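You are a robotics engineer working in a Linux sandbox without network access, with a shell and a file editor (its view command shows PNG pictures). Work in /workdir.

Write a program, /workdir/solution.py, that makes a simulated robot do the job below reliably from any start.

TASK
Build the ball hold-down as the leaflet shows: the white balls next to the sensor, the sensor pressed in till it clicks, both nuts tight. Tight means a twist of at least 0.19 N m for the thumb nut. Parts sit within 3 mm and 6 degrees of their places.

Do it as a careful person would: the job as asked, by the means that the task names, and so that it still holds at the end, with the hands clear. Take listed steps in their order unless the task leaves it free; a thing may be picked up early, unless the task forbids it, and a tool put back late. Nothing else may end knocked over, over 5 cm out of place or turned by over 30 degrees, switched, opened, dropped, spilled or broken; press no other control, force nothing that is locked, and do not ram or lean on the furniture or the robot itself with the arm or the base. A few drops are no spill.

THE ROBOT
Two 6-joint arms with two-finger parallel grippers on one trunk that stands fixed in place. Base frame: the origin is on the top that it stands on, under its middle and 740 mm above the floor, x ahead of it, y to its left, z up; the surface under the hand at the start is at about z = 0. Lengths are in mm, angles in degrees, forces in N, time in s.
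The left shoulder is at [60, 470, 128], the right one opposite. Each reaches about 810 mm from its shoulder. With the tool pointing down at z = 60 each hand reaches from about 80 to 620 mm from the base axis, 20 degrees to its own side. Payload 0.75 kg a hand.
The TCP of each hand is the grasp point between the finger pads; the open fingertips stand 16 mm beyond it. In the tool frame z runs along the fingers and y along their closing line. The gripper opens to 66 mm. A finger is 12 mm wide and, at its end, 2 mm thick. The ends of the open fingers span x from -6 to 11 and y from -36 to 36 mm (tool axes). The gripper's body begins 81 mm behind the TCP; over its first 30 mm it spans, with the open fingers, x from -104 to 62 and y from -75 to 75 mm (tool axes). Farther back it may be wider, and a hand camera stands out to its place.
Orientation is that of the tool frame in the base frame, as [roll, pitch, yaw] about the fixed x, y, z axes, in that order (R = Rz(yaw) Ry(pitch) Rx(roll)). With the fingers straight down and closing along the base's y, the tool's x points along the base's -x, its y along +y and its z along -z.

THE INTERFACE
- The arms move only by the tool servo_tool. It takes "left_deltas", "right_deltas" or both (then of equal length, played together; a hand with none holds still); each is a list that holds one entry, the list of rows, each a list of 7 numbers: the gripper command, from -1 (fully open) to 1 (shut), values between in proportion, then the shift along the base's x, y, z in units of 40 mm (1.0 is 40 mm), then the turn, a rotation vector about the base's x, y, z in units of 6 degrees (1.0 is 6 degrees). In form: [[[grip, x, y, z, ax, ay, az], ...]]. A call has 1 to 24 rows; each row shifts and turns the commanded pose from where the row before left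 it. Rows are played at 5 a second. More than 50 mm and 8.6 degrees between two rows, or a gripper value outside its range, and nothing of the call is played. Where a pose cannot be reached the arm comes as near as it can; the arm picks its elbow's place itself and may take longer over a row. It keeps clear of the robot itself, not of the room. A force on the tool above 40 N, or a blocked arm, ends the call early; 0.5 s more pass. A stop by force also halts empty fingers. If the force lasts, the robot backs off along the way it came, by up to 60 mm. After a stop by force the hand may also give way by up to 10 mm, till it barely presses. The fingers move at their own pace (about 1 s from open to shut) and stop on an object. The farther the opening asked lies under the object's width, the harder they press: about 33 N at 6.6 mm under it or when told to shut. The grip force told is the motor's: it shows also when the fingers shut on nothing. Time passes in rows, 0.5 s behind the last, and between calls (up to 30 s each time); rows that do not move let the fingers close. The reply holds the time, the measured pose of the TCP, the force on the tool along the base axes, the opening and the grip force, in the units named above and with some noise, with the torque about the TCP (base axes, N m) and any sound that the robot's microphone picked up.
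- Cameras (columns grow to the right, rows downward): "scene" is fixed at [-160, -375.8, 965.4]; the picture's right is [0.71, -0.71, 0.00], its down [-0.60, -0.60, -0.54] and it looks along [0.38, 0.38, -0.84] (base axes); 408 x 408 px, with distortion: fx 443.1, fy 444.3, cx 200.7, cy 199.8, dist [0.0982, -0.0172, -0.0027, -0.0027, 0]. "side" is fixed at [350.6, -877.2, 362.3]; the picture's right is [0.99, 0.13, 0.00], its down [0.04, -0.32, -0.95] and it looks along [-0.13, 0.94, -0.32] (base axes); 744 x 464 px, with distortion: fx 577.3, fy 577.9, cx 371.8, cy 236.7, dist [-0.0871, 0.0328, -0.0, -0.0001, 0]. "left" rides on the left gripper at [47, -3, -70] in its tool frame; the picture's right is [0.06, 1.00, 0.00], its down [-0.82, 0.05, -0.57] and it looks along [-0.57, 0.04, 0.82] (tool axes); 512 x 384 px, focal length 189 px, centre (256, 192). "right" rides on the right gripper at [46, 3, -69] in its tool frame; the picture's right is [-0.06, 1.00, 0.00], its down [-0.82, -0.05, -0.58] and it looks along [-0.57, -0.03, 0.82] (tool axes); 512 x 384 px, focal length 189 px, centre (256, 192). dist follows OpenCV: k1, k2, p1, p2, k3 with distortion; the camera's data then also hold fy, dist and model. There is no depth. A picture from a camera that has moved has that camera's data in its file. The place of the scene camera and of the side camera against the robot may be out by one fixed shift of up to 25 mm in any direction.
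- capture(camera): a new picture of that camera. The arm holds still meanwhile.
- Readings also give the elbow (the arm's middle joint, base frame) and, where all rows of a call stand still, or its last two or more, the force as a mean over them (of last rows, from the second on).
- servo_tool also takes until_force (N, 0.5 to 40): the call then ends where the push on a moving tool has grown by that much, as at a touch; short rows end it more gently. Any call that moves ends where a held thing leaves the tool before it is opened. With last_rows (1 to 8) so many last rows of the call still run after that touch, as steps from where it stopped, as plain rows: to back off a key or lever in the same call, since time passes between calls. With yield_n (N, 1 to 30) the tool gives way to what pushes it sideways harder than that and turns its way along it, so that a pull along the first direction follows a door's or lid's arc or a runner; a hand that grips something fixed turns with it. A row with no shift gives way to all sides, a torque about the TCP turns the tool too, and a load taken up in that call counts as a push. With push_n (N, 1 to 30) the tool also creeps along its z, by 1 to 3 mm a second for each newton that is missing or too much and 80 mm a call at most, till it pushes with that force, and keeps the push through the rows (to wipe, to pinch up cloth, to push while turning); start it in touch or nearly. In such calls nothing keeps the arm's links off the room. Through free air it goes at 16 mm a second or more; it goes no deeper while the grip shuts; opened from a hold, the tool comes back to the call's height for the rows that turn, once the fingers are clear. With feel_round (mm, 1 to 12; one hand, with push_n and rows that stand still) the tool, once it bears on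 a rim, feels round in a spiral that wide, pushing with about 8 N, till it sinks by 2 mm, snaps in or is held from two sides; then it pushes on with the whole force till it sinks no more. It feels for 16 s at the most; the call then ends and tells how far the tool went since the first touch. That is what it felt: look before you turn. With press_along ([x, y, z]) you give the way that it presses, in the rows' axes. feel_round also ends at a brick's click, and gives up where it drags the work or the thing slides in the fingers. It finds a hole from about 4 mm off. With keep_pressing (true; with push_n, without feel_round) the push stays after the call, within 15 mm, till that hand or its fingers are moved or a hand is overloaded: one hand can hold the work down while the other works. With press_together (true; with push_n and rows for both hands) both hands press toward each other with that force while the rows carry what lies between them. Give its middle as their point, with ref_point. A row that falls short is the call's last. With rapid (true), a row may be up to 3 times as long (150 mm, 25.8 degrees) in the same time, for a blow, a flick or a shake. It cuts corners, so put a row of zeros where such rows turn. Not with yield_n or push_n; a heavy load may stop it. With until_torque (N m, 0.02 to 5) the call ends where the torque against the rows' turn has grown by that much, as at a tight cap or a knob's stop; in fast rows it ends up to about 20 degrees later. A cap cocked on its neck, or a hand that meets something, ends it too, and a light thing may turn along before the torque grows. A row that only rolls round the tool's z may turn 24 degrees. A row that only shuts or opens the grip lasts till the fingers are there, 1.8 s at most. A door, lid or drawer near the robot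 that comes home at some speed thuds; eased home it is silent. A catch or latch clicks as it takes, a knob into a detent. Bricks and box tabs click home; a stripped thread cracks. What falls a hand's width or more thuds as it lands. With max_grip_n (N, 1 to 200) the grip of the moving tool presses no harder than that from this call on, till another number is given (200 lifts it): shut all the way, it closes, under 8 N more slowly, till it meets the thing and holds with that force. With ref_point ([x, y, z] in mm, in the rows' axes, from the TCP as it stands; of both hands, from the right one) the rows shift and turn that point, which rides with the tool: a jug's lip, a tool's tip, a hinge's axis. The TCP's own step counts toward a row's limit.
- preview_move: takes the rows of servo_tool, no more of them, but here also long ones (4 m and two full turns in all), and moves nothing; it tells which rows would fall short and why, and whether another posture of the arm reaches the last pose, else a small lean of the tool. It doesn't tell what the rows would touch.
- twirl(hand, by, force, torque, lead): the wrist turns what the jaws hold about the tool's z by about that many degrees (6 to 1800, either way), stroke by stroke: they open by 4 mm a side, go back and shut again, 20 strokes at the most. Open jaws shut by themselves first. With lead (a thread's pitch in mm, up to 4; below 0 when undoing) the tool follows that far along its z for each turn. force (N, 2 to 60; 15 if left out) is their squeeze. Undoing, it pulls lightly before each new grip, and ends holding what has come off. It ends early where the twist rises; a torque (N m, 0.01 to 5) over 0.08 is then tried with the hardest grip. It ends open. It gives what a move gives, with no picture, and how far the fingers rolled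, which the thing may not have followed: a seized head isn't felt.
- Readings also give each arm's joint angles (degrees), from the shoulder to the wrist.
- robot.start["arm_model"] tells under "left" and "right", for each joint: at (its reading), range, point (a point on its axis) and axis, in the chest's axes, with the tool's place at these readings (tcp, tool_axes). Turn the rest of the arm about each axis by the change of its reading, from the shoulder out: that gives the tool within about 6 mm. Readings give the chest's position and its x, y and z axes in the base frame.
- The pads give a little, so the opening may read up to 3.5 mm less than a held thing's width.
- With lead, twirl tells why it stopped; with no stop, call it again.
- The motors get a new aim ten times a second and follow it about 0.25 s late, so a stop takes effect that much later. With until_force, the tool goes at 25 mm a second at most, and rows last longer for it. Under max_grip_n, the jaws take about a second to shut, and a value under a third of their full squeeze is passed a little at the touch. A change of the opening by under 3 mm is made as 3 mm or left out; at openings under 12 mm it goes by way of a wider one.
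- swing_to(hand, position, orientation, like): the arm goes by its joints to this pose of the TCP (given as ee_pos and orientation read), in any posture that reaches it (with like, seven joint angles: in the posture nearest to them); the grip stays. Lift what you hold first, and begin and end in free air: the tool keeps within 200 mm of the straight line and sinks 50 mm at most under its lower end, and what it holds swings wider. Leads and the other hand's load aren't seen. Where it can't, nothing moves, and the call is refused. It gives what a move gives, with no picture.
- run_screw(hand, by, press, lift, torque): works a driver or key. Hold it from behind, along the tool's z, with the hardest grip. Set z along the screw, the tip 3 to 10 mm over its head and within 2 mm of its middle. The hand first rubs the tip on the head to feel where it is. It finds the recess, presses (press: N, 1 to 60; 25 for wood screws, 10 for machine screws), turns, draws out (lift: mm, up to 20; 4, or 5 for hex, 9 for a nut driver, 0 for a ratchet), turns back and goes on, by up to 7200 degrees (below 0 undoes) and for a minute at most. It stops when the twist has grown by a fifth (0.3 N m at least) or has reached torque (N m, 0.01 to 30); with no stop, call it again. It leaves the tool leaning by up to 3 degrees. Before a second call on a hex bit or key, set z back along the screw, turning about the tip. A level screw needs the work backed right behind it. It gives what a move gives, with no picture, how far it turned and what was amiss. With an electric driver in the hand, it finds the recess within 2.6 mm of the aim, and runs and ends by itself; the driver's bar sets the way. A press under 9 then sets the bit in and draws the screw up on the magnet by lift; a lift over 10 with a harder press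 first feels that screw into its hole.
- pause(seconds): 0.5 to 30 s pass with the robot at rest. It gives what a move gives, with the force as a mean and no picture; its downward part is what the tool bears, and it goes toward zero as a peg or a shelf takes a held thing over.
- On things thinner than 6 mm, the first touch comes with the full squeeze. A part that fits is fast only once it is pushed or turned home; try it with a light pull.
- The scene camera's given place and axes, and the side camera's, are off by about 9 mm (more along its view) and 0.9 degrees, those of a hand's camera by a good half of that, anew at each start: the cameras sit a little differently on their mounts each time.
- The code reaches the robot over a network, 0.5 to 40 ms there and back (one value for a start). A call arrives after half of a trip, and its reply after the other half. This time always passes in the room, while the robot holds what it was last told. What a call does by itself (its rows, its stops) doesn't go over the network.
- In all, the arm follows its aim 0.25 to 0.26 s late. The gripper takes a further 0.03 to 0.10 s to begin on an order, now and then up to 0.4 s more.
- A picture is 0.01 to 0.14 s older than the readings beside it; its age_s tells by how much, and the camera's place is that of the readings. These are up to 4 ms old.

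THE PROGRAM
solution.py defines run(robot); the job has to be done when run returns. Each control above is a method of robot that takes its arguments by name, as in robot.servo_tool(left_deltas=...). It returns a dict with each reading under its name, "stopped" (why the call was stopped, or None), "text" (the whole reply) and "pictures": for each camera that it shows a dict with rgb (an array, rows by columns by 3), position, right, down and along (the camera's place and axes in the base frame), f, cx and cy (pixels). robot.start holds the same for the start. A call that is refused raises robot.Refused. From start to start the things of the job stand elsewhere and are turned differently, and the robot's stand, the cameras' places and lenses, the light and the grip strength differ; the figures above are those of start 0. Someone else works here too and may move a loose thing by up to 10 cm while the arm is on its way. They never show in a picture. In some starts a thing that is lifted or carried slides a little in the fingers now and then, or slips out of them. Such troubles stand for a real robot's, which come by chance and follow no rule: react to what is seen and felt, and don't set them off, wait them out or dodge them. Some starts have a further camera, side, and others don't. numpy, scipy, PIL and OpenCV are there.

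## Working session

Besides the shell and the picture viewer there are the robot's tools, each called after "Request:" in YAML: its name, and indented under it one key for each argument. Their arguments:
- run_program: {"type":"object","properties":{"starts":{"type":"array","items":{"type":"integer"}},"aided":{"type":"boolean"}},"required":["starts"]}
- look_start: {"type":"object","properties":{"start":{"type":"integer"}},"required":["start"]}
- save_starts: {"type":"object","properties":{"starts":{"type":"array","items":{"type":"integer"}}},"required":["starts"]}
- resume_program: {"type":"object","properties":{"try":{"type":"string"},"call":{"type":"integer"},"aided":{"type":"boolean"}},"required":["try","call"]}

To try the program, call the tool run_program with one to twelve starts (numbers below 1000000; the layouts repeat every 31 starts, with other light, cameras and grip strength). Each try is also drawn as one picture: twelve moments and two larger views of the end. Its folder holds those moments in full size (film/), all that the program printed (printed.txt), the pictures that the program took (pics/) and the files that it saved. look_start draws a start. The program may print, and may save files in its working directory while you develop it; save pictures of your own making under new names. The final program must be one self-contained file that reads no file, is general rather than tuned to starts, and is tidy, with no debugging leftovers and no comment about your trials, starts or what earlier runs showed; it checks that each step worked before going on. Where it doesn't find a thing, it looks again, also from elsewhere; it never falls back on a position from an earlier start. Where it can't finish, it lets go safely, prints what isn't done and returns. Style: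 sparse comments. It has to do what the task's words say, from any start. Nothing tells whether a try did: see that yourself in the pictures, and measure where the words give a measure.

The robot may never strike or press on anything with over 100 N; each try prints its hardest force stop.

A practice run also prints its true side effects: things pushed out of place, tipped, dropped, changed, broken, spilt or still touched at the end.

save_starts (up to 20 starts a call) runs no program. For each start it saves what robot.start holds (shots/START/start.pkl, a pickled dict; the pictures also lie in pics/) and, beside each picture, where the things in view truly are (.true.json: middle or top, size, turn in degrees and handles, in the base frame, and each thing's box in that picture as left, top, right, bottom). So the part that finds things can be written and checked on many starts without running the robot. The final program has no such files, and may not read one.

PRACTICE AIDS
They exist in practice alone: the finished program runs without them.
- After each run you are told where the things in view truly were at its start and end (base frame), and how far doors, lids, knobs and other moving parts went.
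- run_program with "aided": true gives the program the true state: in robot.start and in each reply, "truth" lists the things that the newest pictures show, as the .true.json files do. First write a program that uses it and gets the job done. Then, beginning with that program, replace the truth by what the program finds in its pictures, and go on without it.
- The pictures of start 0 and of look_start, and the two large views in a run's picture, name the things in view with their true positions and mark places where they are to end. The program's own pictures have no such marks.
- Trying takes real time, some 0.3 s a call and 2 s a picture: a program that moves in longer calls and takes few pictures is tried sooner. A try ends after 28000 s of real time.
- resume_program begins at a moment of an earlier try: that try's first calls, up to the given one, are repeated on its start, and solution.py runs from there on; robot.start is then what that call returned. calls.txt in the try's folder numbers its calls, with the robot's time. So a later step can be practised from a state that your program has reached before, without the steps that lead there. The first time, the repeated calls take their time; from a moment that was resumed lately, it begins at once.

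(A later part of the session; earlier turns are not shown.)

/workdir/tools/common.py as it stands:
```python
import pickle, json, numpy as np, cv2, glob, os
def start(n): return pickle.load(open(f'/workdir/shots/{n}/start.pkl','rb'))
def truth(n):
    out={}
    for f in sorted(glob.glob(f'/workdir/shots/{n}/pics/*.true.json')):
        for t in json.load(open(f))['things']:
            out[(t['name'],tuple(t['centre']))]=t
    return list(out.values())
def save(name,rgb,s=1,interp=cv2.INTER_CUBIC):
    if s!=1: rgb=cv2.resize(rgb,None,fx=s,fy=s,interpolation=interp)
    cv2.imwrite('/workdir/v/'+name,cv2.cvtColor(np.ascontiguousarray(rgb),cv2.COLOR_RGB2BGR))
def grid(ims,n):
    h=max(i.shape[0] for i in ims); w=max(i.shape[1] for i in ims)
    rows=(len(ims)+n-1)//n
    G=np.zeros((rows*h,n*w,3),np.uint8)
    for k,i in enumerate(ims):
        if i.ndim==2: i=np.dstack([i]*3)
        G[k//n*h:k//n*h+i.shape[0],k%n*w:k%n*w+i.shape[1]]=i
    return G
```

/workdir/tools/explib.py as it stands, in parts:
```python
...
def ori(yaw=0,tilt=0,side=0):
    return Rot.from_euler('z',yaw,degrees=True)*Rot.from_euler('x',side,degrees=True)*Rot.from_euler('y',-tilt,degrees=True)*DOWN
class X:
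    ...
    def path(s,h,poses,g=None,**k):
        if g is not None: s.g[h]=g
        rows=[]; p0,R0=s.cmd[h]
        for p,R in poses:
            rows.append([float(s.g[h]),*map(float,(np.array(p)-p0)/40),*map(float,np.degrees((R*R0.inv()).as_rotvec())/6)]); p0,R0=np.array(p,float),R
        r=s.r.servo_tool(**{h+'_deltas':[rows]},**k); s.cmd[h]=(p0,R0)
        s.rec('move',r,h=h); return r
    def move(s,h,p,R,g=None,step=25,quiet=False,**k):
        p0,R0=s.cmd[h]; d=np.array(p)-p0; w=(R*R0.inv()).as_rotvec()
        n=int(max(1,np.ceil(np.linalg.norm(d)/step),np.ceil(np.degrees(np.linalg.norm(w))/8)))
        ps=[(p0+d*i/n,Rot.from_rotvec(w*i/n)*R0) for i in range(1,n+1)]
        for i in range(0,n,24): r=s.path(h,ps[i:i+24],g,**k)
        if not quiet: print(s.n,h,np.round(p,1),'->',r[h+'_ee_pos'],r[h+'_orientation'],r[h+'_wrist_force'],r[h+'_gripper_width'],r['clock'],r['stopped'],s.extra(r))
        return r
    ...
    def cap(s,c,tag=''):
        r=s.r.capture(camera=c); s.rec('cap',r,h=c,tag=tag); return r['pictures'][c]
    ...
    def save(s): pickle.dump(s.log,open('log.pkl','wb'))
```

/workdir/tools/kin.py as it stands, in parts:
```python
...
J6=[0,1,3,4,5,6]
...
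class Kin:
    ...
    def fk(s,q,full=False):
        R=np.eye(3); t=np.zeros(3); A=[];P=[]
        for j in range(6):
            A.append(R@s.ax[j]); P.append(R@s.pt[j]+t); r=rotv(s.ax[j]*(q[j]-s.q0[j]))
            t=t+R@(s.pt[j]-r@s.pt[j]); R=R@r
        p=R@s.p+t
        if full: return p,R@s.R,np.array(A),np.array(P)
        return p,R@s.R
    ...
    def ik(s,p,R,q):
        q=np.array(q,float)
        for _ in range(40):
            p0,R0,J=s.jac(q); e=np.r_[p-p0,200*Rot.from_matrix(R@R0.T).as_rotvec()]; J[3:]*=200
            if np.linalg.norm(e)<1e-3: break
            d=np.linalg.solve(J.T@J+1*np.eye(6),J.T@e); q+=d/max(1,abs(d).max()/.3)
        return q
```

```bash
cd /workdir; cat > tools/e3.py <<'EOF'
def run(robot):
    x=X(robot); rng=np.random.default_rng(1)
    K={h:Kin(robot.start['arm_model'][h],np.array(robot.start['chest position'])) for h in('left','right')}
    car=[t for t in robot.start['truth'] if t['name']=='ball carrier'][0]
    yaw=np.radians(car['yaw']); c=np.array(car['centre'])-19.5*np.array([np.cos(yaw),np.sin(yaw),0])
    def jpath(h,qs,tag=''):
        ps=[]
        for q in qs:
            p,R=K[h].fk(q); ps.append((p,Rot.from_matrix(R)))
        r=x.path(h,ps); x.log[-1]['tag']=tag; x.log[-1]['qc']=qs[-1]
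    def qnow(h): return np.radians(np.array(x.last[h+'_joint angles'])[J6])
    def ok(h,p,R):
        q=K[h].ik(p,R.as_matrix(),qnow(h)); return np.linalg.norm(K[h].fk(q)[0]-p)<.1 and q[2]>np.radians(30) and (q>K[h].lim[:,0]+.1).all() and (q<K[h].lim[:,1]-.1).all()
    try:
        x.log.append(dict(kind='start',r={a:b for a,b in robot.start.items() if a!='pictures'}))
        for h,sg,o in(('left',1,'right'),('right',-1,'left')):
            x.move(o,[300,-330*sg,220],ori(),quiet=True)
            R=ori(-60*sg,8); p=c-R.apply(np.array([47,0,-70.])+195*np.array([-0.3,0,0.954]))
            x.move(h,p,R); q0=K[h].ik(p,R.as_matrix(),qnow(h))
            for j in range(6):
                for s in(1,-1):
                    d=np.zeros(6); d[j]=np.radians(4*s)
                    jpath(h,[q0+d*k for k in(.5,1,1,1,.75,.5,.25,0,0)],f'j{j}{s:+d}'); x.cap(h,f'j{j}{s:+d}')
            D=np.radians([.5,.9,1,.4,.5,.4])
            for hold in(1,2):
                for k in range(4):
                    d=np.radians(rng.choice([-3,3],6))
                    jpath(h,[q0+d*.5,q0+d,q0+d,q0+d*.5,q0],'pre')
                    jpath(h,[q0+a*D for a in(1.6,-1.4,1.2,-1,.8,-.6,.4,-.2,0) for _ in range(hold)],f'dither{hold}')
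                    if hold==2: x.cap(h,'dither')
            n=0
            for k in range(400):
                R=ori(rng.uniform(-150,60)*sg,rng.uniform(-25,35),rng.uniform(-25,25)); p=c+[*rng.uniform(-25,25,2),0]-R.apply(np.array([47,0,-70.])+rng.uniform(170,300)*np.array([-0.3,0,0.954]))
                if p[2]<115 or p[0]>340 or p[0]<170 or not ok(h,p,R): continue
                p0,R0=x.cmd[h]
                if not all(ok(h,p0+(p-p0)*t,Rot.from_rotvec((R*R0.inv()).as_rotvec()*t)*R0) for t in(.25,.5,.75)): continue
                x.move(h,p,R,quiet=True); x.cap(h,'wide'); n+=1
                if n==18: break
            x.move(h,[300,200*sg,220],ori(-40*sg),quiet=True)
            for g in(-1,-.2,.3,1):
                x.move(h,*x.cmd[h],g=g,quiet=True); x.cap(h,'grip')
            x.move(h,[300,330*sg,220],ori(),g=-1,quiet=True)
    finally: x.save()
EOF
cat tools/explib.py tools/kin.py tools/e3.py > solution.py
```

```text
(no output)
```

Request:
run_program:
  starts: [1,4,13,17]
  aided: true

```text
start 1: the program ran to its end; ended at 248 s after 184 calls; force stops 0; side effects: none; picture: runs/006_start1/film.png
truly, at the start (base frame, mm): ball carrier middle [265.0, 32.0, 31.0], turned -92.0 degrees; ball cup middle [-45.0, 203.0, 11.0], turned -158.0 degrees; ball cup middle [376.0, 97.0, 11.0], turned -93.0 degrees; ball cup middle [120.0, 43.0, 11.0], turned -59.0 degrees; ball cup middle [23.0, 155.0, 11.0], turned -168.0 degrees; ball cup middle [-19.0, 307.0, 11.0], turned 164.0 degrees; ball cup middle [385.0, 175.0, 11.0], turned -153.0 degrees; steel ball middle [278.0, -214.0, 22.0], turned -91.0 degrees; steel ball middle [83.0, -34.0, 13.0], turned 50.0 degrees; steel ball middle [263.0, -347.0, 13.0], turned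 8.0 degrees; steel ball middle [139.0, -137.0, 13.0], turned -28.0 degrees; nylon ball middle [279.0, -164.0, 22.0], turned -91.0 degrees; nylon ball middle [86.0, -300.0, 13.0], turned 10.0 degrees; ball cover middle [445.0, 404.0, 14.0], turned 68.0 degrees; thumb nut middle [375.0, -76.0, 7.0], turned -65.0 degrees; thumb nut middle [365.0, -153.0, 7.0], turned 53.0 degrees
truly, at the end (base frame, mm): ball carrier middle [265.0, 32.0, 31.0], turned -92.0 degrees; ball cup middle [-45.0, 203.0, 11.0], turned -158.0 degrees; ball cup middle [376.0, 97.0, 11.0], turned -93.0 degrees; ball cup middle [120.0, 43.0, 11.0], turned -59.0 degrees; ball cup middle [23.0, 155.0, 11.0], turned -168.0 degrees; ball cup middle [-19.0, 307.0, 11.0], turned 164.0 degrees; ball cup middle [385.0, 175.0, 11.0], turned -153.0 degrees; steel ball middle [278.0, -214.0, 22.0], turned -91.0 degrees; steel ball middle [83.0, -34.0, 13.0], turned 50.0 degrees; steel ball middle [263.0, -347.0, 13.0], turned 8.0 degrees; steel ball middle [139.0, -137.0, 13.0], turned -28.0 degrees; nylon ball middle [279.0, -164.0, 22.0], turned -91.0 degrees; nylon ball middle [86.0, -300.0, 13.0], turned 10.0 degrees; ball cover middle [445.0, 404.0, 14.0], turned 68.0 degrees; thumb nut middle [375.0, -76.0, 7.0], turned -65.0 degrees; thumb nut middle [365.0, -153.0, 7.0], turned 53.0 degrees
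2 left [251.9  75.3 144.3] -> [250.8, 76.5, 143.2] [-178.7, 6.8, 120.5] [0.5, -3.1, -0.9] 66.0 3.5 None []
94 right [251.9  27.6 144.3] -> [251.8, 23.6, 141.9] [179.3, 7.4, -120.5] [0.1, -3.1, -1.1] 66.0 127.0 None []

start 4: the program ran to its end; ended at 256 s after 184 calls; force stops 0; side effects: none; picture: runs/006_start4/film.png
truly, at the start (base frame, mm): ball carrier middle [310.0, -5.0, 31.0], turned -90.0 degrees; ball cup middle [110.0, 75.0, 11.0], turned 82.0 degrees; ball cup middle [405.0, -31.0, 11.0], turned -62.0 degrees; ball cup middle [211.0, 46.0, 11.0], turned -22.0 degrees; ball cup middle [140.0, 289.0, 11.0], turned -66.0 degrees; ball cup middle [169.0, 368.0, 11.0], turned -18.0 degrees; ball cup middle [274.0, 468.0, 11.0], turned 97.0 degrees; steel ball middle [267.0, -265.0, 25.0], turned 122.0 degrees; steel ball middle [253.0, -185.0, 13.0], turned -94.0 degrees; steel ball middle [276.0, -353.0, 25.0], turned -1.0 degrees; steel ball middle [242.0, -314.0, 22.0], turned -69.0 degrees; nylon ball middle [417.0, -88.0, 13.0], turned -11.0 degrees; nylon ball middle [141.0, -287.0, 13.0], turned 162.0 degrees; ball cover middle [464.0, 362.0, 14.0], turned -89.0 degrees; thumb nut middle [404.0, -173.0, 7.0], turned -68.0 degrees; thumb nut middle [399.0, -246.0, 7.0], turned 32.0 degrees
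truly, at the end (base frame, mm): ball carrier middle [310.0, -5.0, 31.0], turned -90.0 degrees; ball cup middle [110.0, 75.0, 11.0], turned 82.0 degrees; ball cup middle [405.0, -31.0, 11.0], turned -62.0 degrees; ball cup middle [211.0, 46.0, 11.0], turned -22.0 degrees; ball cup middle [140.0, 289.0, 11.0], turned -66.0 degrees; ball cup middle [169.0, 368.0, 11.0], turned -18.0 degrees; ball cup middle [274.0, 468.0, 11.0], turned 97.0 degrees; steel ball middle [267.0, -265.0, 25.0], turned 122.0 degrees; steel ball middle [253.0, -185.0, 13.0], turned -94.0 degrees; steel ball middle [276.0, -353.0, 25.0], turned -1.0 degrees; steel ball middle [242.0, -314.0, 22.0], turned -69.0 degrees; nylon ball middle [417.0, -88.0, 13.0], turned -11.0 degrees; nylon ball middle [141.0, -287.0, 13.0], turned 162.0 degrees; ball cover middle [464.0, 362.0, 14.0], turned -89.0 degrees; thumb nut middle [404.0, -173.0, 7.0], turned -68.0 degrees; thumb nut middle [399.0, -246.0, 7.0], turned 32.0 degrees
2 left [296.2  38.3 144.3] -> [295.1, 40.0, 138.5] [-179.1, 6.8, 120.5] [1.4, -3.7, 0.2] 66.0 3.6 None []
94 right [296.2  -9.3 144.3] -> [296.4, -12.8, 139.7] [179.3, 7.5, -120.6] [-1.5, -3.1, -0.5] 66.0 132.1 None []

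start 13: the program ran to its end; ended at 250 s after 184 calls; force stops 0; side effects: none; picture: runs/006_start13/film.png
truly, at the start (base frame, mm): ball carrier middle [260.0, 45.0, 31.0], turned -90.0 degrees; ball cup middle [124.0, 37.0, 11.0], turned -167.0 degrees; ball cup middle [261.0, 264.0, 11.0], turned -23.0 degrees; ball cup middle [369.0, 176.0, 11.0], turned 147.0 degrees; ball cup middle [69.0, 152.0, 11.0], turned -33.0 degrees; ball cup middle [145.0, 241.0, 11.0], turned 18.0 degrees; ball cup middle [258.0, 348.0, 11.0], turned -23.0 degrees; steel ball middle [209.0, -196.0, 25.0], turned -135.0 degrees; steel ball middle [99.0, -104.0, 13.0], turned -56.0 degrees; steel ball middle [205.0, -265.0, 25.0], turned 16.0 degrees; steel ball middle [50.0, -175.0, 13.0], turned -48.0 degrees; nylon ball middle [152.0, -65.0, 13.0], turned 74.0 degrees; nylon ball middle [117.0, -216.0, 13.0], turned -40.0 degrees; ball cover middle [392.0, 418.0, 14.0], turned -65.0 degrees; thumb nut middle [401.0, 17.0, 7.0], turned -162.0 degrees; thumb nut middle [320.0, -259.0, 7.0], turned 88.0 degrees
truly, at the end (base frame, mm): ball carrier middle [260.0, 45.0, 31.0], turned -90.0 degrees; ball cup middle [124.0, 37.0, 11.0], turned -167.0 degrees; ball cup middle [261.0, 264.0, 11.0], turned -23.0 degrees; ball cup middle [369.0, 176.0, 11.0], turned 147.0 degrees; ball cup middle [69.0, 152.0, 11.0], turned -33.0 degrees; ball cup middle [145.0, 241.0, 11.0], turned 18.0 degrees; ball cup middle [258.0, 348.0, 11.0], turned -23.0 degrees; steel ball middle [209.0, -196.0, 25.0], turned -135.0 degrees; steel ball middle [99.0, -104.0, 13.0], turned -56.0 degrees; steel ball middle [205.0, -265.0, 25.0], turned 16.0 degrees; steel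 ball middle [50.0, -175.0, 13.0], turned -48.0 degrees; nylon ball middle [152.0, -65.0, 13.0], turned 74.0 degrees; nylon ball middle [117.0, -216.0, 13.0], turned -40.0 degrees; ball cover middle [392.0, 418.0, 14.0], turned -65.0 degrees; thumb nut middle [401.0, 17.0, 7.0], turned -162.0 degrees; thumb nut middle [320.0, -259.0, 7.0], turned 88.0 degrees
2 left [246.2  88.3 144.3] -> [246.8, 90.1, 143.9] [-179.3, 7.4, 120.7] [0.0, -1.7, 0.4] 66.1 3.9 None []
94 right [246.2  40.7 144.3] -> [246.0, 35.3, 140.4] [179.3, 7.0, -120.8] [-2.4, -4.1, -1.3] 66.1 127.6 None []

start 17: the program ran to its end; ended at 247 s after 184 calls; force stops 0; side effects: none; picture: runs/006_start17/film.png
truly, at the start (base frame, mm): ball carrier middle [283.0, 16.0, 31.0], turned -86.0 degrees; ball cup middle [211.0, 246.0, 11.0], turned -93.0 degrees; ball cup middle [132.0, -38.0, 11.0], turned 36.0 degrees; ball cup middle [321.0, 198.0, 11.0], turned -143.0 degrees; ball cup middle [226.0, 355.0, 11.0], turned 55.0 degrees; ball cup middle [145.0, 64.0, 11.0], turned -123.0 degrees; ball cup middle [91.0, 336.0, 11.0], turned -174.0 degrees; steel ball middle [290.0, -270.0, 22.0], turned -90.0 degrees; steel ball middle [240.0, -220.0, 22.0], turned -90.0 degrees; steel ball middle [384.0, -255.0, 13.0], turned 148.0 degrees; steel ball middle [176.0, -155.0, 13.0], turned -164.0 degrees; nylon ball middle [290.0, -171.0, 13.0], turned -114.0 degrees; nylon ball middle [334.0, -395.0, 13.0], turned 39.0 degrees; ball cover middle [498.0, 271.0, 14.0], turned 71.0 degrees; thumb nut middle [364.0, -163.0, 7.0], turned -56.0 degrees; thumb nut middle [450.0, -239.0, 7.0], turned 91.0 degrees
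truly, at the end (base frame, mm): ball carrier middle [283.0, 16.0, 31.0], turned -86.0 degrees; ball cup middle [211.0, 246.0, 11.0], turned -93.0 degrees; ball cup middle [132.0, -38.0, 11.0], turned 36.0 degrees; ball cup middle [321.0, 198.0, 11.0], turned -143.0 degrees; ball cup middle [226.0, 355.0, 11.0], turned 55.0 degrees; ball cup middle [145.0, 64.0, 11.0], turned -123.0 degrees; ball cup middle [91.0, 336.0, 11.0], turned -174.0 degrees; steel ball middle [290.0, -270.0, 22.0], turned -90.0 degrees; steel ball middle [240.0, -220.0, 22.0], turned -90.0 degrees; steel ball middle [384.0, -255.0, 13.0], turned 148.0 degrees; steel ball middle [176.0, -155.0, 13.0], turned -164.0 degrees; nylon ball middle [290.0, -171.0, 13.0], turned -114.0 degrees; nylon ball middle [334.0, -395.0, 13.0], turned 39.0 degrees; ball cover middle [498.0, 271.0, 14.0], turned 71.0 degrees; thumb nut middle [364.0, -163.0, 7.0], turned -56.0 degrees; thumb nut middle [450.0, -239.0, 7.0], turned 91.0 degrees
2 left [267.9  59.3 144.3] -> [270.4, 60.9, 141.6] [-179.2, 7.0, 120.7] [2.3, -2.3, 0.8] 66.0 4.1 None []
94 right [267.9  11.6 144.3] -> [268.5, 6.5, 140.9] [179.2, 7.2, -121.0] [-1.0, -3.2, -1.2] 66.0 126.2 None []
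```

```bash
cd /workdir; ls runs/; du -sh runs; df -h . | tail -1
```

```text
003_start0
004_start0
005_start0
006_start1
006_start13
006_start17
006_start4
328M	runs
/dev/vda        252G  1.8G   80G   3% /
```

```bash
cd /workdir/tools; cat > an3.py <<'EOF'
from common import *; from kin import *
np.set_printoptions(suppress=True,linewidth=200,precision=2)
for s in (1,4,13,17):
    L=pickle.load(open(f'/workdir/runs/006_start{s}/log.pkl','rb')); d=L[0]['r']
    K={h:Kin(d['arm_model'][h],np.array(d['chest position'])) for h in('left','right')}
    for h in K:
        def qm(r): return K[h].ik(np.array(r[h+'_ee_pos']),Rot.from_euler('xyz',r[h+'_orientation'],degrees=True).as_matrix(),np.radians(np.array(r[h+'_joint angles'])[J6]))
        def tau(r): return K[h].jac(qm(r))[2].T@np.r_[np.array(r[h+'_wrist_force'])/1000,r[h+'_ft_torque']]
        E=[e for e in L[1:] if e['kind']=='move' and e['h']==h and 'tag' in e]
        err=[np.degrees(qm(e['r'])-e['qc']) for e in E]
        dl=np.array([(err[2*j][j]-err[2*j+1][j])/2 for j in range(6)]); mid=np.array([(err[2*j][j]+err[2*j+1][j])/2 for j in range(6)])
        tl=np.array([(tau(E[2*j]['r'])[j]-tau(E[2*j+1]['r'])[j])/2 for j in range(6)])
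        print(s,h,'delta',dl,'mid',mid,'tau',tl)
        for t in('pre','dither1','dither2'):
            a=np.array([x for x,e in zip(err,E) if e['tag']==t]); P=np.array([e['r'][h+'_ee_pos'] for e in E if e['tag']==t])
            print('   ',t,'mean',a.mean(0)-mid,'sd',a.std(0),'pos sd',P.std(0))
EOF
python3 an3.py
```

```text
1 left delta [0.28 0.65 0.45 0.16 0.07 0.17] mid [-0.59 -0.24 -0.06  1.55  1.31 -1.02] tau [0.06 0.2  0.96 0.05 0.05 0.04]
    pre mean [-0.19  0.06 -0.14 -0.14 -0.2  -0.2 ] sd [0.29 0.55 0.54 0.26 0.26 0.32] pos sd [2.02 2.49 4.67]
    dither1 mean [ 0.    0.26 -0.2  -0.09 -0.07 -0.26] sd [0.09 0.1  0.06 0.1  0.1  0.07] pos sd [1.03 0.49 0.47]
    dither2 mean [-0.14  0.29 -0.37 -0.12  0.01 -0.27] sd [0.09 0.08 0.14 0.09 0.1  0.09] pos sd [0.7  0.9  0.89]
1 right delta [0.31 0.97 0.22 0.28 0.18 0.43] mid [-0.28  0.41  0.67  0.83 -0.16 -0.19] tau [-0.11  0.21  0.76  0.01 -0.17  0.02]
    pre mean [-0.13 -0.02 -0.12 -0.13  0.08 -0.35] sd [0.17 0.81 0.57 0.17 0.36 0.39] pos sd [1.51 1.82 6.9 ]
    dither1 mean [ 0.03  0.18  0.04 -0.1  -0.08 -0.29] sd [0.06 0.11 0.14 0.01 0.19 0.07] pos sd [0.55 0.4  0.91]
    dither2 mean [-0.04 -0.15  0.16 -0.19  0.07 -0.42] sd [0.06 0.11 0.17 0.08 0.14 0.06] pos sd [0.7  0.37 0.52]
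4 left delta [0.16 0.77 0.25 0.1  0.41 0.34] mid [-0.59  0.31  0.6   1.03  0.25 -0.59] tau [-0.17  0.31  0.87  0.18  0.24  0.04]
    pre mean [-0.06 -0.39 -0.57  0.22  0.45 -0.39] sd [0.19 0.78 0.66 0.19 0.32 0.31] pos sd [1.4  2.54 6.13]
    dither1 mean [ 0.01 -0.28 -0.51  0.27  0.34 -0.21] sd [0.1  0.28 0.35 0.08 0.15 0.07] pos sd [1.62 0.93 0.74]
    dither2 mean [-0.08 -0.07 -0.56  0.2   0.51 -0.42] sd [0.08 0.28 0.33 0.14 0.14 0.14] pos sd [0.43 1.63 1.91]
4 right delta [ 0.13  0.91 -0.13  0.08  0.23  0.58] mid [-0.32  0.61  0.73  0.57 -0.37 -0.44] tau [ 0.28  0.44  0.8  -0.1   0.15 -0.01]
    pre mean [ 0.03 -0.14  0.15  0.1  -0.01 -0.19] sd [0.22 0.71 0.58 0.2  0.23 0.48] pos sd [1.84 1.69 5.57]
    dither1 mean [-0.05 -0.24  0.26  0.12 -0.2  -0.11] sd [0.19 0.17 0.46 0.08 0.11 0.18] pos sd [1.62 1.36 2.45]
    dither2 mean [-0.06 -0.65  0.47  0.24 -0.1  -0.16] sd [0.12 0.2  0.41 0.08 0.1  0.12] pos sd [1.01 1.48 1.21]
13 left delta [0.23 0.6  0.67 0.35 0.24 0.57] mid [-0.43  0.02  0.06  0.98  0.42 -0.85] tau [0.07 0.39 0.81 0.06 0.14 0.04]
    pre mean [-0.14 -0.08  0.1   0.06 -0.14  0.1 ] sd [0.2  0.61 0.65 0.25 0.29 0.54] pos sd [1.57 2.72 4.9 ]
    dither1 mean [-0.09  0.12  0.06 -0.03 -0.04  0.04] sd [0.14 0.12 0.19 0.08 0.2  0.1 ] pos sd [1.06 0.3  1.45]
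    dither2 mean [-0.23  0.16  0.03  0.18  0.04 -0.16] sd [0.11 0.02 0.09 0.05 0.08 0.1 ] pos sd [0.63 0.55 0.46]
13 right delta [0.15 0.89 0.46 0.21 0.31 0.3 ] mid [-0.12  0.79  0.32  0.67 -0.15 -0.19] tau [0.04 0.48 0.61 0.1  0.08 0.04]
    pre mean [-0.26 -0.35  0.27  0.2   0.26 -0.4 ] sd [0.14 0.99 0.84 0.21 0.36 0.44] pos sd [1.04 2.21 6.59]
    dither1 mean [-0.11 -0.3   0.37  0.12  0.12 -0.13] sd [0.04 0.26 0.34 0.04 0.24 0.06] pos sd [0.44 0.75 2.34]
    dither2 mean [ 0.07  0.08 -0.11  0.07  0.23  0.08] sd [0.13 0.18 0.25 0.04 0.14 0.14] pos sd [1.28 0.16 1.33]
17 left delta [0.28 0.81 0.74 0.19 0.22 0.38] mid [-0.22 -0.01  0.26  1.23  0.68 -0.74] tau [0.18 0.46 0.76 0.04 0.02 0.03]
    pre mean [-0.26 -0.44  0.19 -0.1  -0.22  0.03] sd [0.24 0.73 0.62 0.2  0.33 0.43] pos sd [1.93 2.1  5.82]
    dither1 mean [-0.14  0.08 -0.06 -0.06  0.11 -0.01] sd [0.08 0.04 0.22 0.07 0.03 0.09] pos sd [0.84 0.94 0.98]
    dither2 mean [-0.32 -0.28  0.16 -0.01 -0.15 -0.01] sd [0.15 0.17 0.09 0.13 0.1  0.15] pos sd [0.92 0.73 1.53]
17 right delta [0.32 0.51 0.38 0.21 0.27 0.4 ] mid [-0.41  0.72 -0.24  0.83  0.49 -0.47] tau [ 0.22 -0.15  0.7  -0.1   0.29  0.06]
    pre mean [ 0.04 -0.52  0.43  0.17 -0.16  0.32] sd [0.19 0.9  0.87 0.25 0.45 0.35] pos sd [1.41 2.51 6.32]
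    dither1 mean [ 0.18 -0.43  0.85  0.08 -0.39  0.12] sd [0.04 0.21 0.17 0.07 0.19 0.13] pos sd [0.32 0.55 1.54]
    dither2 mean [-0.   -0.52  0.62  0.15 -0.55 -0.03] sd [0.11 0.24 0.24 0.05 0.11 0.18] pos sd [0.87 0.63 2.02]
```

```bash
cd /workdir/tools; cat > vis.py <<'EOF'
import numpy as np, cv2
from scipy.spatial.transform import Rotation as Rot
from scipy.optimize import least_squares
from scipy.ndimage import map_coordinates
ZP=28.
def rotv(w): return cv2.Rodrigues(np.asarray(w,float))[0]
def rotz(a): return rotv([0,0,a])
def logr(R): return Rot.from_matrix(R).as_rotvec()
class View:
    def __init__(s,p,C=None,R=None):
        s.rgb=p['rgb']; s.gray=cv2.cvtColor(s.rgb,cv2.COLOR_RGB2GRAY).astype(np.float32); s.f=p['f']; s.c=np.array([p['cx']-.5,p['cy']-.5])
        s.C=np.array(p['position'],float) if C is None else C
        s.R=Rot.from_matrix(np.array([p['right'],p['down'],p['along']]).T).as_matrix() if R is None else R
    def project(s,X,C=None,R=None):
        q=(np.asarray(X)-(s.C if C is None else C))@(s.R if R is None else R); return s.c+s.f*q[...,:2]/np.maximum(q[...,2:],1e-3)
    def ray(s,uv):
        uv=np.asarray(uv,float); return np.concatenate([(uv-s.c)/s.f,np.ones(uv.shape[:-1]+(1,))],-1)@s.R.T
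    def ground(s,uv,z):
        d=s.ray(uv); return s.C+d*((z-s.C[2])/d[...,2:])
    def grid(s,c,z,half,step,yaw=0):
        xs=np.arange(-half[0],half[0]+1e-6,step); ys=np.arange(-half[1],half[1]+1e-6,step)
        X=np.stack(np.broadcast_arrays(xs[None],ys[:,None],0.),-1)@rotz(yaw).T+[c[0],c[1],z]
        return X,s.project(X).astype(np.float32)
HOLES=np.array([[i*54.,j*54.,0] for i in(-1,0,1) for j in(-.5,.5)])
def plate_model():
    P=[];N=[]
    a=np.arange(0,2*np.pi,np.pi/16); n=np.c_[np.cos(a),np.sin(a),0*a]
    for h in HOLES: P.append(h+16.1*n); N.append(-n)
    for s in(-1,1):
        t=np.linspace(-100,100,50); P.append(np.c_[t,0*t+s*53,0*t]); N.append(np.tile([0,s,0],(50,1)))
        t=np.linspace(-47,47,24); t=t[abs(t)>12]; P.append(np.c_[0*t+s*106,t,0*t]); N.append(np.tile([s,0,0],(len(t),1)))
    return np.vstack(P),np.vstack(N).astype(float)
PM=plate_model()
def edges(v,C,R,P,N,w):
    uv=v.project(P,C,R); T=np.cross(N,[0,0,1.]); t=v.project(P+.1*T,C,R)-uv; n=np.c_[t[:,1],-t[:,0]]; n/=np.linalg.norm(n,axis=1)[:,None]+1e-9
    n*=np.sign((n*(v.project(P+.1*N,C,R)-uv)).sum(1))[:,None]
    s=np.arange(-w-1,w+1.01,.25); S=(uv[:,None]+s[None,:,None]*n[:,None]).astype(np.float32)
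    val=map_coordinates(v.gray,[S[...,1],S[...,0]],order=3,mode='nearest')
    d=val[:,:-4]-val[:,4:]; s=s[2:-2]; lvl=np.percentile(val[:,0],70)
    d=np.where(val[:,:-4]>.7*lvl,d,0)
    k=d.argmax(1); i=np.arange(len(k)); ok=(k>0)&(k<len(s)-1)&(d[i,k]>8)&(uv>3).all(1)&(uv<[508,380]).all(1); k=np.clip(k,1,len(s)-2)
    a,b,c=d[i,k-1],d[i,k],d[i,k+1]; off=s[k]+.25*np.clip(.5*(a-c)/(a-2*b+c-1e-9),-1,1)
    return uv+off[:,None]*n,n,ok
def upd(C,R,x): return C+x[:3],R@rotv(x[3:6])
def refine(v,C,R):
    P,N=PM
    for w in(5,3,2,1.5):
        q,n,ok=edges(v,C,R,P,N,w)
        if ok.sum()<60: return None
        s=least_squares(lambda x:((v.project(P[ok],*upd(C,R,x))-q[ok])*n[ok]).sum(1)+.15,np.zeros(6),loss='cauchy',f_scale=.3,x_scale=[1,1,1,.005,.005,.005])
        C,R=upd(C,R,s.x)
    return C,R,(abs(s.fun)<.4).sum(),s.jac.T@s.jac
def find_plate(v,c,yaw):
    X,uv=v.grid(c,ZP,(170,170),1); g=cv2.remap(v.gray,uv[...,0],uv[...,1],cv2.INTER_LINEAR)
    best=None
    top=np.percentile(g,90)
    for th in(.6,.75):
        n,lab,st,cen=cv2.connectedComponentsWithStats((g<th*top).astype(np.uint8),connectivity=4)
        H=np.array([X[0,0]+[*cen[i],0] for i in range(1,n) if 300<st[i,4]<1200 and st[i,2]<44 and st[i,3]<44])
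        if len(H)<4: continue
        for a in range(len(H)):
            for k in range(6):
                for dy in(-.08,0,.08):
                    M=(HOLES-HOLES[k])@rotz(yaw+dy).T+H[a]; D=np.linalg.norm(H[:,None]-M[None],axis=2); m=D.min(1)<16
                    sc=m.sum()-D.min(1)[m].mean()/50-np.linalg.norm(M.mean(0)[:2]-c[:2])/200
                    if m.sum()>=4 and (best is None or sc>best[0]): best=(sc,H[m],D.argmin(1)[m],M.mean(0))
    if best is None: return None
    _,H,k,c=best; uv=v.project(H); C=rotz(-yaw)@(v.C-c); R=rotz(-yaw)@v.R
    x=least_squares(lambda x:np.r_[(v.project(HOLES[k],*upd(C,R,x))-uv).ravel(),x[3:]*5],np.zeros(6)).x
    return refine(v,*upd(C,R,x))
EOF
cat > an4.py <<'EOF'
from common import *; from kin import *; from vis import *
np.set_printoptions(suppress=True,linewidth=200,precision=2)
OUT={}
for s in (1,4,13,17):
    L=pickle.load(open(f'/workdir/runs/006_start{s}/log.pkl','rb')); d=L[0]['r']
    K={h:Kin(d['arm_model'][h],np.array(d['chest position'])) for h in('left','right')}
    car=[t for t in d['truth'] if t['name']=='ball carrier'][0]; yaw=np.radians(car['yaw']); c=np.array(car['centre'])-19.5*np.array([np.cos(yaw),np.sin(yaw),0]); c[2]=ZP
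    obs=[]; last={}
    for e in L[1:]:
        h=e['h']; r=e['r']
        p=np.array(r[h+'_ee_pos']); Rm=Rot.from_euler('xyz',r[h+'_orientation'],degrees=True).as_matrix()
        q=K[h].ik(p,Rm,np.radians(np.array(r[h+'_joint angles'])[J6]))
        if e['kind']=='move': dq=q-last.get(h,q); last[h]=q; continue
        if e['tag']=='grip': continue
        v=View(e['pictures'][h]); f=find_plate(v,c,yaw)
        if f is None or f[2]<120: print(s,e['n'],'fail',f and f[2]); continue
        obs.append(dict(h=h,q=q,dq=dq,p=p,Rm=Rm,Cn=v.C,Rn=v.R,C=f[0],R=f[1],n=f[2],H=f[3],tag=e['tag'],tau=K[h].jac(q)[2].T@np.r_[np.array(r[h+'_wrist_force'])/1000,r[h+'_ft_torque']]))
    OUT[s]=dict(obs=obs,K=K,c=c,yaw=yaw)
    for h in K:
        O=[o for o in obs if o['h']==h]
        print(s,h,'mount',np.mean([o['Rm'].T@(o['Cn']-o['p']) for o in O],0),np.std([o['Rm'].T@(o['Cn']-o['p']) for o in O],0),np.degrees(logr(O[0]['Rm'].T@O[0]['Rn'])))
        E={}
        for o in O:
            Ct=rotz(yaw)@o['C']+c; Rt=rotz(yaw)@o['R']; _,_,A,P=K[h].fk(o['q'],True); J=np.r_[np.cross(A,o['Cn']-P).T,A.T]
            E.setdefault(o['tag'],[]).append(np.degrees(np.linalg.solve(J,np.r_[Ct-o['Cn'],logr(Rt@o['Rn'].T)])))
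        for j in range(6):
            if f'j{j}+1' in E and f'j{j}-1' in E: print('   j',j,E[f'j{j}+1'][0]-E[f'j{j}-1'][0])
        print('   dither mean',np.mean(E['dither'],0),'sd',np.std(E['dither'],0))
pickle.dump(OUT,open('/workdir/v/obs006.pkl','wb'))
EOF
python3 an4.py
```

```text
1 left mount [ 47.61  -2.31 -69.86] [0.56 0.36 0.25] [-28.09 -26.39  83.71]
   j 0 [-0.   -0.01  0.03 -0.05 -0.07  0.03]
   j 1 [-0.09  0.02 -0.03  0.11  0.07 -0.12]
   j 2 [ 0.02 -0.02  0.06 -0.04 -0.07  0.04]
   j 3 [-0.04 -0.05  0.04 -0.02 -0.03 -0.03]
   j 4 [-0.02  0.07 -0.1   0.03  0.09 -0.02]
   j 5 [-0.05  0.01  0.02  0.06 -0.01 -0.08]
   dither mean [-1.97 -0.32 -0.81  3.26  3.11 -2.39] sd [0.01 0.02 0.03 0.02 0.03 0.02]
1 right mount [ 47.28   3.3  -69.95] [0.32 0.23 0.17] [-26.9  -28.51  90.21]
   j 0 [ 0.01 -0.04  0.06 -0.07 -0.01  0.06]
   j 1 [ 0.    0.04 -0.05 -0.07 -0.01  0.01]
   j 2 [ 0.02  0.09 -0.2  -0.    0.17  0.05]
   j 3 [-0.03  0.04 -0.06  0.05  0.06 -0.02]
   j 4 [ 0.02  0.02 -0.08 -0.02  0.08  0.01]
   j 5 [ 0.02 -0.06  0.1   0.01 -0.08  0.01]
   dither mean [ 1.45 -1.02  0.02 -2.25 -0.33 -0.48] sd [0.02 0.05 0.09 0.05 0.05 0.03]
4 left mount [ 47.86  -2.23 -69.85] [0.66 0.54 0.32] [-28.17 -26.26  83.6 ]
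   j 0 [ 0.03  0.   -0.02 -0.01  0.04  0.03]
   j 1 [ 0.04 -0.    0.03  0.02  0.    0.03]
   j 2 [ 0.05 -0.05  0.08 -0.07 -0.03  0.06]
   j 3 [ 0.01 -0.08  0.11  0.01 -0.1   0.01]
   j 4 [ 0.02 -0.   -0.04 -0.05  0.03  0.05]
   j 5 [ 0.03 -0.05  0.09 -0.07 -0.11  0.02]
   dither mean [-0.09  0.47 -0.78 -0.68  2.18 -2.43] sd [0.05 0.03 0.06 0.07 0.04 0.07]
4 right mount [ 47.48   3.42 -70.01] [0.38 0.26 0.17] [-27.   -28.58  90.11]
   j 0 [ 0.   -0.01 -0.02  0.02  0.05 -0.01]
   j 1 [ 0.04 -0.02  0.07 -0.08 -0.07  0.03]
   j 2 [ 0.05 -0.05  0.11 -0.07 -0.11  0.08]
   j 3 [-0.03  0.03 -0.06  0.07 -0.01 -0.03]
   j 4 [-0.09 -0.03 -0.01  0.1   0.05 -0.1 ]
   j 5 [ 0.   -0.03  0.06  0.   -0.07 -0.02]
   dither mean [-0.27 -0.01 -0.86 -0.59  1.99 -0.49] sd [0.05 0.06 0.13 0.08 0.1  0.06]
13 left mount [ 47.69  -3.33 -69.77] [0.45 0.6  0.2 ] [-28.08 -26.53  83.75]
   j 0 [-0.06  0.06 -0.09  0.03  0.06 -0.05]
   j 1 [-0.01  0.02 -0.02  0.02  0.02 -0.06]
   j 2 [ 0.   -0.08  0.17 -0.03 -0.16 -0.02]
   j 3 [-0.04  0.01 -0.04  0.07  0.04 -0.08]
   j 4 [ 0.06 -0.01 -0.   -0.07  0.03  0.1 ]
   j 5 [-0.01 -0.02  0.   -0.06 -0.02  0.07]
   dither mean [ 0.4   2.05 -1.24 -1.08  0.2   1.7 ] sd [0.02 0.02 0.03 0.02 0.02 0.04]
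13 right mount [ 47.85   2.62 -70.03] [0.3  0.36 0.14] [-26.8  -28.61  90.3 ]
   j 0 [ 0.   -0.17  0.34 -0.04 -0.23 -0.01]
   j 1 [ 0.01  0.03 -0.05 -0.05  0.03  0.  ]
   j 2 [ 0.02 -0.    0.04 -0.01 -0.04  0.02]
   j 3 [ 0.02  0.02  0.02  0.   -0.04 -0.02]
   j 4 [ 0.04  0.06 -0.03 -0.06 -0.01  0.08]
   j 5 [-0.02 -0.1   0.17  0.01 -0.12 -0.03]
   dither mean [-0.71  2.18 -2.25  0.89  0.09  0.01] sd [0.02 0.06 0.11 0.03 0.08 0.03]
17 left mount [ 48.06  -2.49 -69.86] [0.48 0.66 0.22] [-28.1  -26.53  83.64]
   j 0 [ 0.05 -0.03  0.09 -0.04 -0.04  0.06]
   j 1 [ 0.03  0.06 -0.1  -0.04  0.11  0.05]
   j 2 [-0.    0.04 -0.01  0.02  0.02  0.01]
   j 3 [-0.    0.09 -0.13  0.    0.11  0.02]
   j 4 [-0.09  0.03 -0.08  0.12  0.07 -0.14]
   j 5 [ 0.04 -0.12  0.12 -0.07 -0.07  0.05]
   dither mean [ 0.17 -0.23 -0.88  0.89 -0.13 -3.62] sd [0.03 0.04 0.05 0.03 0.03 0.03]
17 right mount [ 47.62   3.36 -69.94] [0.39 0.38 0.21] [-26.75 -28.49  90.23]
   j 0 [ 0.    0.01 -0.06 -0.02  0.02 -0.01]
   j 1 [ 0.03 -0.09  0.2  -0.05 -0.15  0.06]
   j 2 [-0.01  0.11 -0.27  0.08  0.23 -0.04]
   j 3 [-0.03 -0.05  0.06  0.03 -0.08 -0.06]
   j 4 [ 0.04  0.04 -0.06 -0.05  0.04  0.03]
   j 5 [-0.01 -0.06  0.1   0.04 -0.05  0.  ]
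   dither mean [ 0.73  0.53 -0.61 -1.86  0.54  1.17] sd [0.02 0.04 0.09 0.04 0.08 0.03]
```

```bash
cd /workdir/tools; cat > an5.py <<'EOF'
from common import *; from kin import *; from vis import *
np.set_printoptions(suppress=True,linewidth=220,precision=2)
OUT=pickle.load(open('/workdir/v/obs006.pkl','rb'))
def grav(K,q):
    p,R,A,P=K.fk(q,True); W=P[4]
    pts=[((P[1]+P[2])/2,.8,2),((P[2]+W)/2,.7,3),(W+R[:,2]*80,.9,6)]
    t=np.zeros(6)
    for x,m,n in pts:
        for j in range(n): t[j]+=A[j]@np.cross((x-P[j])/1000,[0,0,-9.81*m])
    return t
for s,D in OUT.items():
  for h in('left','right'):
    K=D['K'][h]; O=[o for o in D['obs'] if o['h']==h]; O=O[:12:4]+O[16:]
    Mp=np.mean([o['Rm'].T@(o['Cn']-o['p']) for o in O],0); MR=Rot.from_matrix([o['Rm'].T@o['Rn'] for o in O]).mean().as_matrix()
    for src in('cam',):
      for o in O:
        if src=='cam':
            R=o['Rn']@MR.T; o['qq']=K.ik(o['Cn']-R@Mp,R,o['q'])
        else: o['qq']=o['q']
        o['g']=grav(K,o['qq'])
      for name in('off','off+g','off+g+scale'):
        def res(x,raw=False):
            out=[]; Rw=rotz(D['yaw']+x[26]/57.3); cw=D['c']+x[24:27]*[1,1,0]+[0,0,x[27]]
            for o in O:
                p,R=K.fk(o['qq']+np.radians(x[:6]+x[12:18]*o['g']+x[18:24]*(o['qq']-O[0]['qq'])))
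                C=Rw.T@(p+R@(Mp+x[6:9])-cw); Rc=Rw.T@R@MR@rotv(np.radians(x[9:12]))
                e=np.r_[C-o['C'],logr(o['R'].T@Rc)]
                if raw:
                    pt=np.array([0,0,0.]); out.append(np.r_[(Rc.T@(pt-C)-o['R'].T@(pt-o['C'])),np.degrees(e[3:])]); continue
                Lc=np.linalg.cholesky(np.linalg.inv(np.linalg.inv(o['H'])*.25**2+np.diag([.1]*3+[.0005]*3)**2)); out.append(Lc.T@e)
            if raw: return np.array(out)
            sg=np.r_[[3]*6,[5]*3,[1]*3,[1 if 'g' in name else 1e-5]*6,[2 if 'scale' in name else 1e-5]*6,.4,.4,.4,3]
            return np.r_[np.concatenate(out),x/sg]
        r=least_squares(res,np.zeros(28)); x=r.x; e=res(x,True)
        print(s,h,src,name,len(O),'chi',round(np.sqrt(np.mean(r.fun**2)),2),'sd',e.std(0))
        if name!='off': print('       off',x[:6],'mount',x[6:12],'g',x[12:18],'sc',x[18:24] if 'scale' in name else '',x[24:])
EOF
python3 an5.py
```

```text
1 left cam off 21 chi 1.46 sd [0.23 0.25 0.21 0.12 0.19 0.12]
1 left cam off+g 21 chi 1.42 sd [0.25 0.23 0.19 0.13 0.19 0.12]
       off [-1.74 -0.07 -1.06  3.56  1.94 -1.3 ] mount [ 1.59  1.35 -3.42  0.38  0.5   0.47] g [-0.    0.    0.21 -0.   -0.12 -0.06] sc  [-0.29  0.37  0.77 -1.27]
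1 left cam off+g+scale 21 chi 1.33 sd [0.22 0.2  0.18 0.12 0.2  0.11]
       off [-1.74  0.62 -0.97  3.58  1.93 -1.31] mount [ 1.59  1.31 -4.68  0.4   0.5   0.48] g [ 0.   -0.11  0.19  0.67 -0.57 -0.07] sc [-0.14  0.19 -0.31  0.51 -0.3  -0.02] [-0.26  0.31  0.77 -0.24]
1 right cam off 21 chi 1.28 sd [0.19 0.22 0.24 0.1  0.08 0.08]
1 right cam off+g 21 chi 1.27 sd [0.19 0.21 0.23 0.1  0.08 0.08]
       off [ 0.89  0.06  0.17 -1.77 -0.9  -1.12] mount [ 1.14  3.51 -6.67 -0.54 -0.15 -0.39] g [-0.   -0.   -0.04  0.14 -0.04 -0.03] sc  [ 0.45  1.07  0.27 -2.69]
1 right cam off+g+scale 21 chi 1.06 sd [0.19 0.17 0.18 0.09 0.08 0.06]
       off [ 0.88  0.97 -0.56 -1.76 -0.9  -1.17] mount [ 1.2   3.48 -7.25 -0.53 -0.13 -0.39] g [ 0.   -0.14  0.19  1.45 -0.35  0.01] sc [-0.02  0.4  -0.25  0.87 -0.18 -0.06] [ 0.26  0.56  0.29 -1.6 ]
4 left cam off 21 chi 1.83 sd [0.25 0.29 0.3  0.1  0.15 0.11]
4 left cam off+g 21 chi 1.75 sd [0.26 0.28 0.29 0.11 0.16 0.11]
       off [-0.08  0.61 -0.29 -1.27  1.5  -1.55] mount [ 3.25 -1.94  1.39  0.05 -0.4   0.  ] g [-0.   -0.04  0.06  0.    0.2  -0.05] sc  [-1.84  3.24  0.48 -4.34]
4 left cam off+g+scale 21 chi 1.65 sd [0.27 0.25 0.31 0.11 0.16 0.1 ]
       off [-0.07  0.64 -0.37 -1.27  1.3  -1.57] mount [ 3.47 -1.87  0.17  0.01 -0.41 -0.  ] g [-0.    0.01  0.04  0.26  0.43 -0.01] sc [-0.47 -0.41 -0.04  0.11  0.15 -0.03] [-1.32  2.29  0.45 -5.18]
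4 right cam off 21 chi 1.32 sd [0.23 0.19 0.18 0.08 0.09 0.08]
4 right cam off+g 21 chi 1.19 sd [0.2  0.15 0.19 0.06 0.08 0.08]
       off [-0.25  0.59 -0.94 -0.37  0.83 -0.12] mount [ 0.9  -0.4  -2.58  0.25 -0.28 -0.19] g [ 0.   -0.04  0.19  0.18  0.03 -0.05] sc  [-0.05 -0.   -0.38 -3.65]
4 right cam off+g+scale 21 chi 0.98 sd [0.18 0.11 0.18 0.06 0.08 0.05]
       off [-0.24  0.06 -0.56 -0.38  0.83 -0.13] mount [ 0.95 -0.43 -2.67  0.24 -0.27 -0.19] g [-0.    0.02  0.09 -1.17  0.35 -0.  ] sc [-0.07 -0.37 -0.11 -0.9  -0.01 -0.07] [-0.12 -0.14 -0.39 -3.11]
13 left cam off 21 chi 1.67 sd [0.21 0.22 0.28 0.19 0.23 0.15]
13 left cam off+g 21 chi 1.59 sd [0.21 0.17 0.26 0.18 0.22 0.15]
       off [-0.01  0.32 -0.96 -1.16  1.    1.53] mount [-4.26 -4.45 10.33 -0.19  0.05  0.02] g [-0.    0.    0.22  0.28 -0.1  -0.05] sc  [-1.19  2.35  0.22 -3.13]
13 left cam off+g+scale 21 chi 1.47 sd [0.19 0.17 0.2  0.19 0.22 0.15]
       off [-0.02  1.59 -0.84 -1.17  0.87  1.48] mount [-4.11 -4.44  8.06 -0.19  0.04  0.02] g [ 0.   -0.19  0.18  0.55 -0.38 -0.03] sc [-0.4   0.34 -0.46  0.27 -0.25 -0.02] [-0.98  1.93  0.17 -2.09]
13 right cam off 21 chi 1.66 sd [0.2  0.19 0.29 0.18 0.13 0.08]
13 right cam off+g 21 chi 1.53 sd [0.18 0.25 0.24 0.19 0.13 0.08]
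       off [-0.33  0.34  1.22  0.57  0.12  0.19] mount [-7.86 -2.01  6.86 -0.18  0.41  0.38] g [-0.   -0.   -0.33 -0.52 -0.06 -0.05] sc  [-0.05 -0.18  0.2  -0.75]
13 right cam off+g+scale 21 chi 1.46 sd [0.17 0.2  0.26 0.18 0.12 0.08]
       off [-0.32 -1.19  2.4   0.55  0.26  0.24] mount [-7.85 -2.    7.4  -0.19  0.42  0.39] g [ 0.    0.18 -0.67  0.31 -0.24 -0.02] sc [ 0.14 -0.71  0.07  0.56 -0.19 -0.02] [-0.06 -0.2   0.15 -0.5 ]
17 left cam off 21 chi 2.45 sd [0.39 0.48 0.39 0.29 0.23 0.17]
17 left cam off+g 21 chi 2.42 sd [0.36 0.49 0.4  0.29 0.22 0.17]
       off [ 0.17 -0.38 -0.22  0.61 -0.48 -2.96] mount [-2.18 -1.42 -1.05 -0.16 -0.2   0.32] g [ 0.   -0.01  0.01  0.23 -0.03  0.08] sc  [ 0.17 -0.39  0.18 -0.51]
17 left cam off+g+scale 21 chi 2.28 sd [0.32 0.51 0.35 0.28 0.22 0.15]
       off [ 0.17 -1.53  1.73  0.61 -0.59 -3.  ] mount [-2.16 -1.41 -2.32 -0.13 -0.22  0.31] g [ 0.    0.14 -0.46  1.07  0.43  0.04] sc [-0.06 -1.14 -0.32  0.59  0.02 -0.02] [-0.24  0.43  0.16  0.92]
17 right cam off 21 chi 1.36 sd [0.17 0.19 0.3  0.13 0.12 0.1 ]
17 right cam off+g 21 chi 1.27 sd [0.17 0.19 0.26 0.13 0.12 0.09]
       off [ 0.29  0.52  0.26 -1.56  0.1   0.76] mount [ 0.2   3.64  3.69  0.06 -0.28 -0.24] g [-0.   -0.05 -0.06  0.08  0.33 -0.04] sc  [-0.26 -0.57 -0.06 -3.75]
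17 right cam off+g+scale 21 chi 1.04 sd [0.17 0.17 0.17 0.13 0.11 0.07]
       off [ 0.27  1.6  -0.71 -1.54 -0.03  0.71] mount [ 0.27  3.57  2.07  0.08 -0.26 -0.23] g [-0.   -0.19  0.23  1.55 -0.    0.01] sc [-0.3   0.34 -0.29  0.97 -0.13 -0.06] [-0.27 -0.61 -0.04 -2.91]
```

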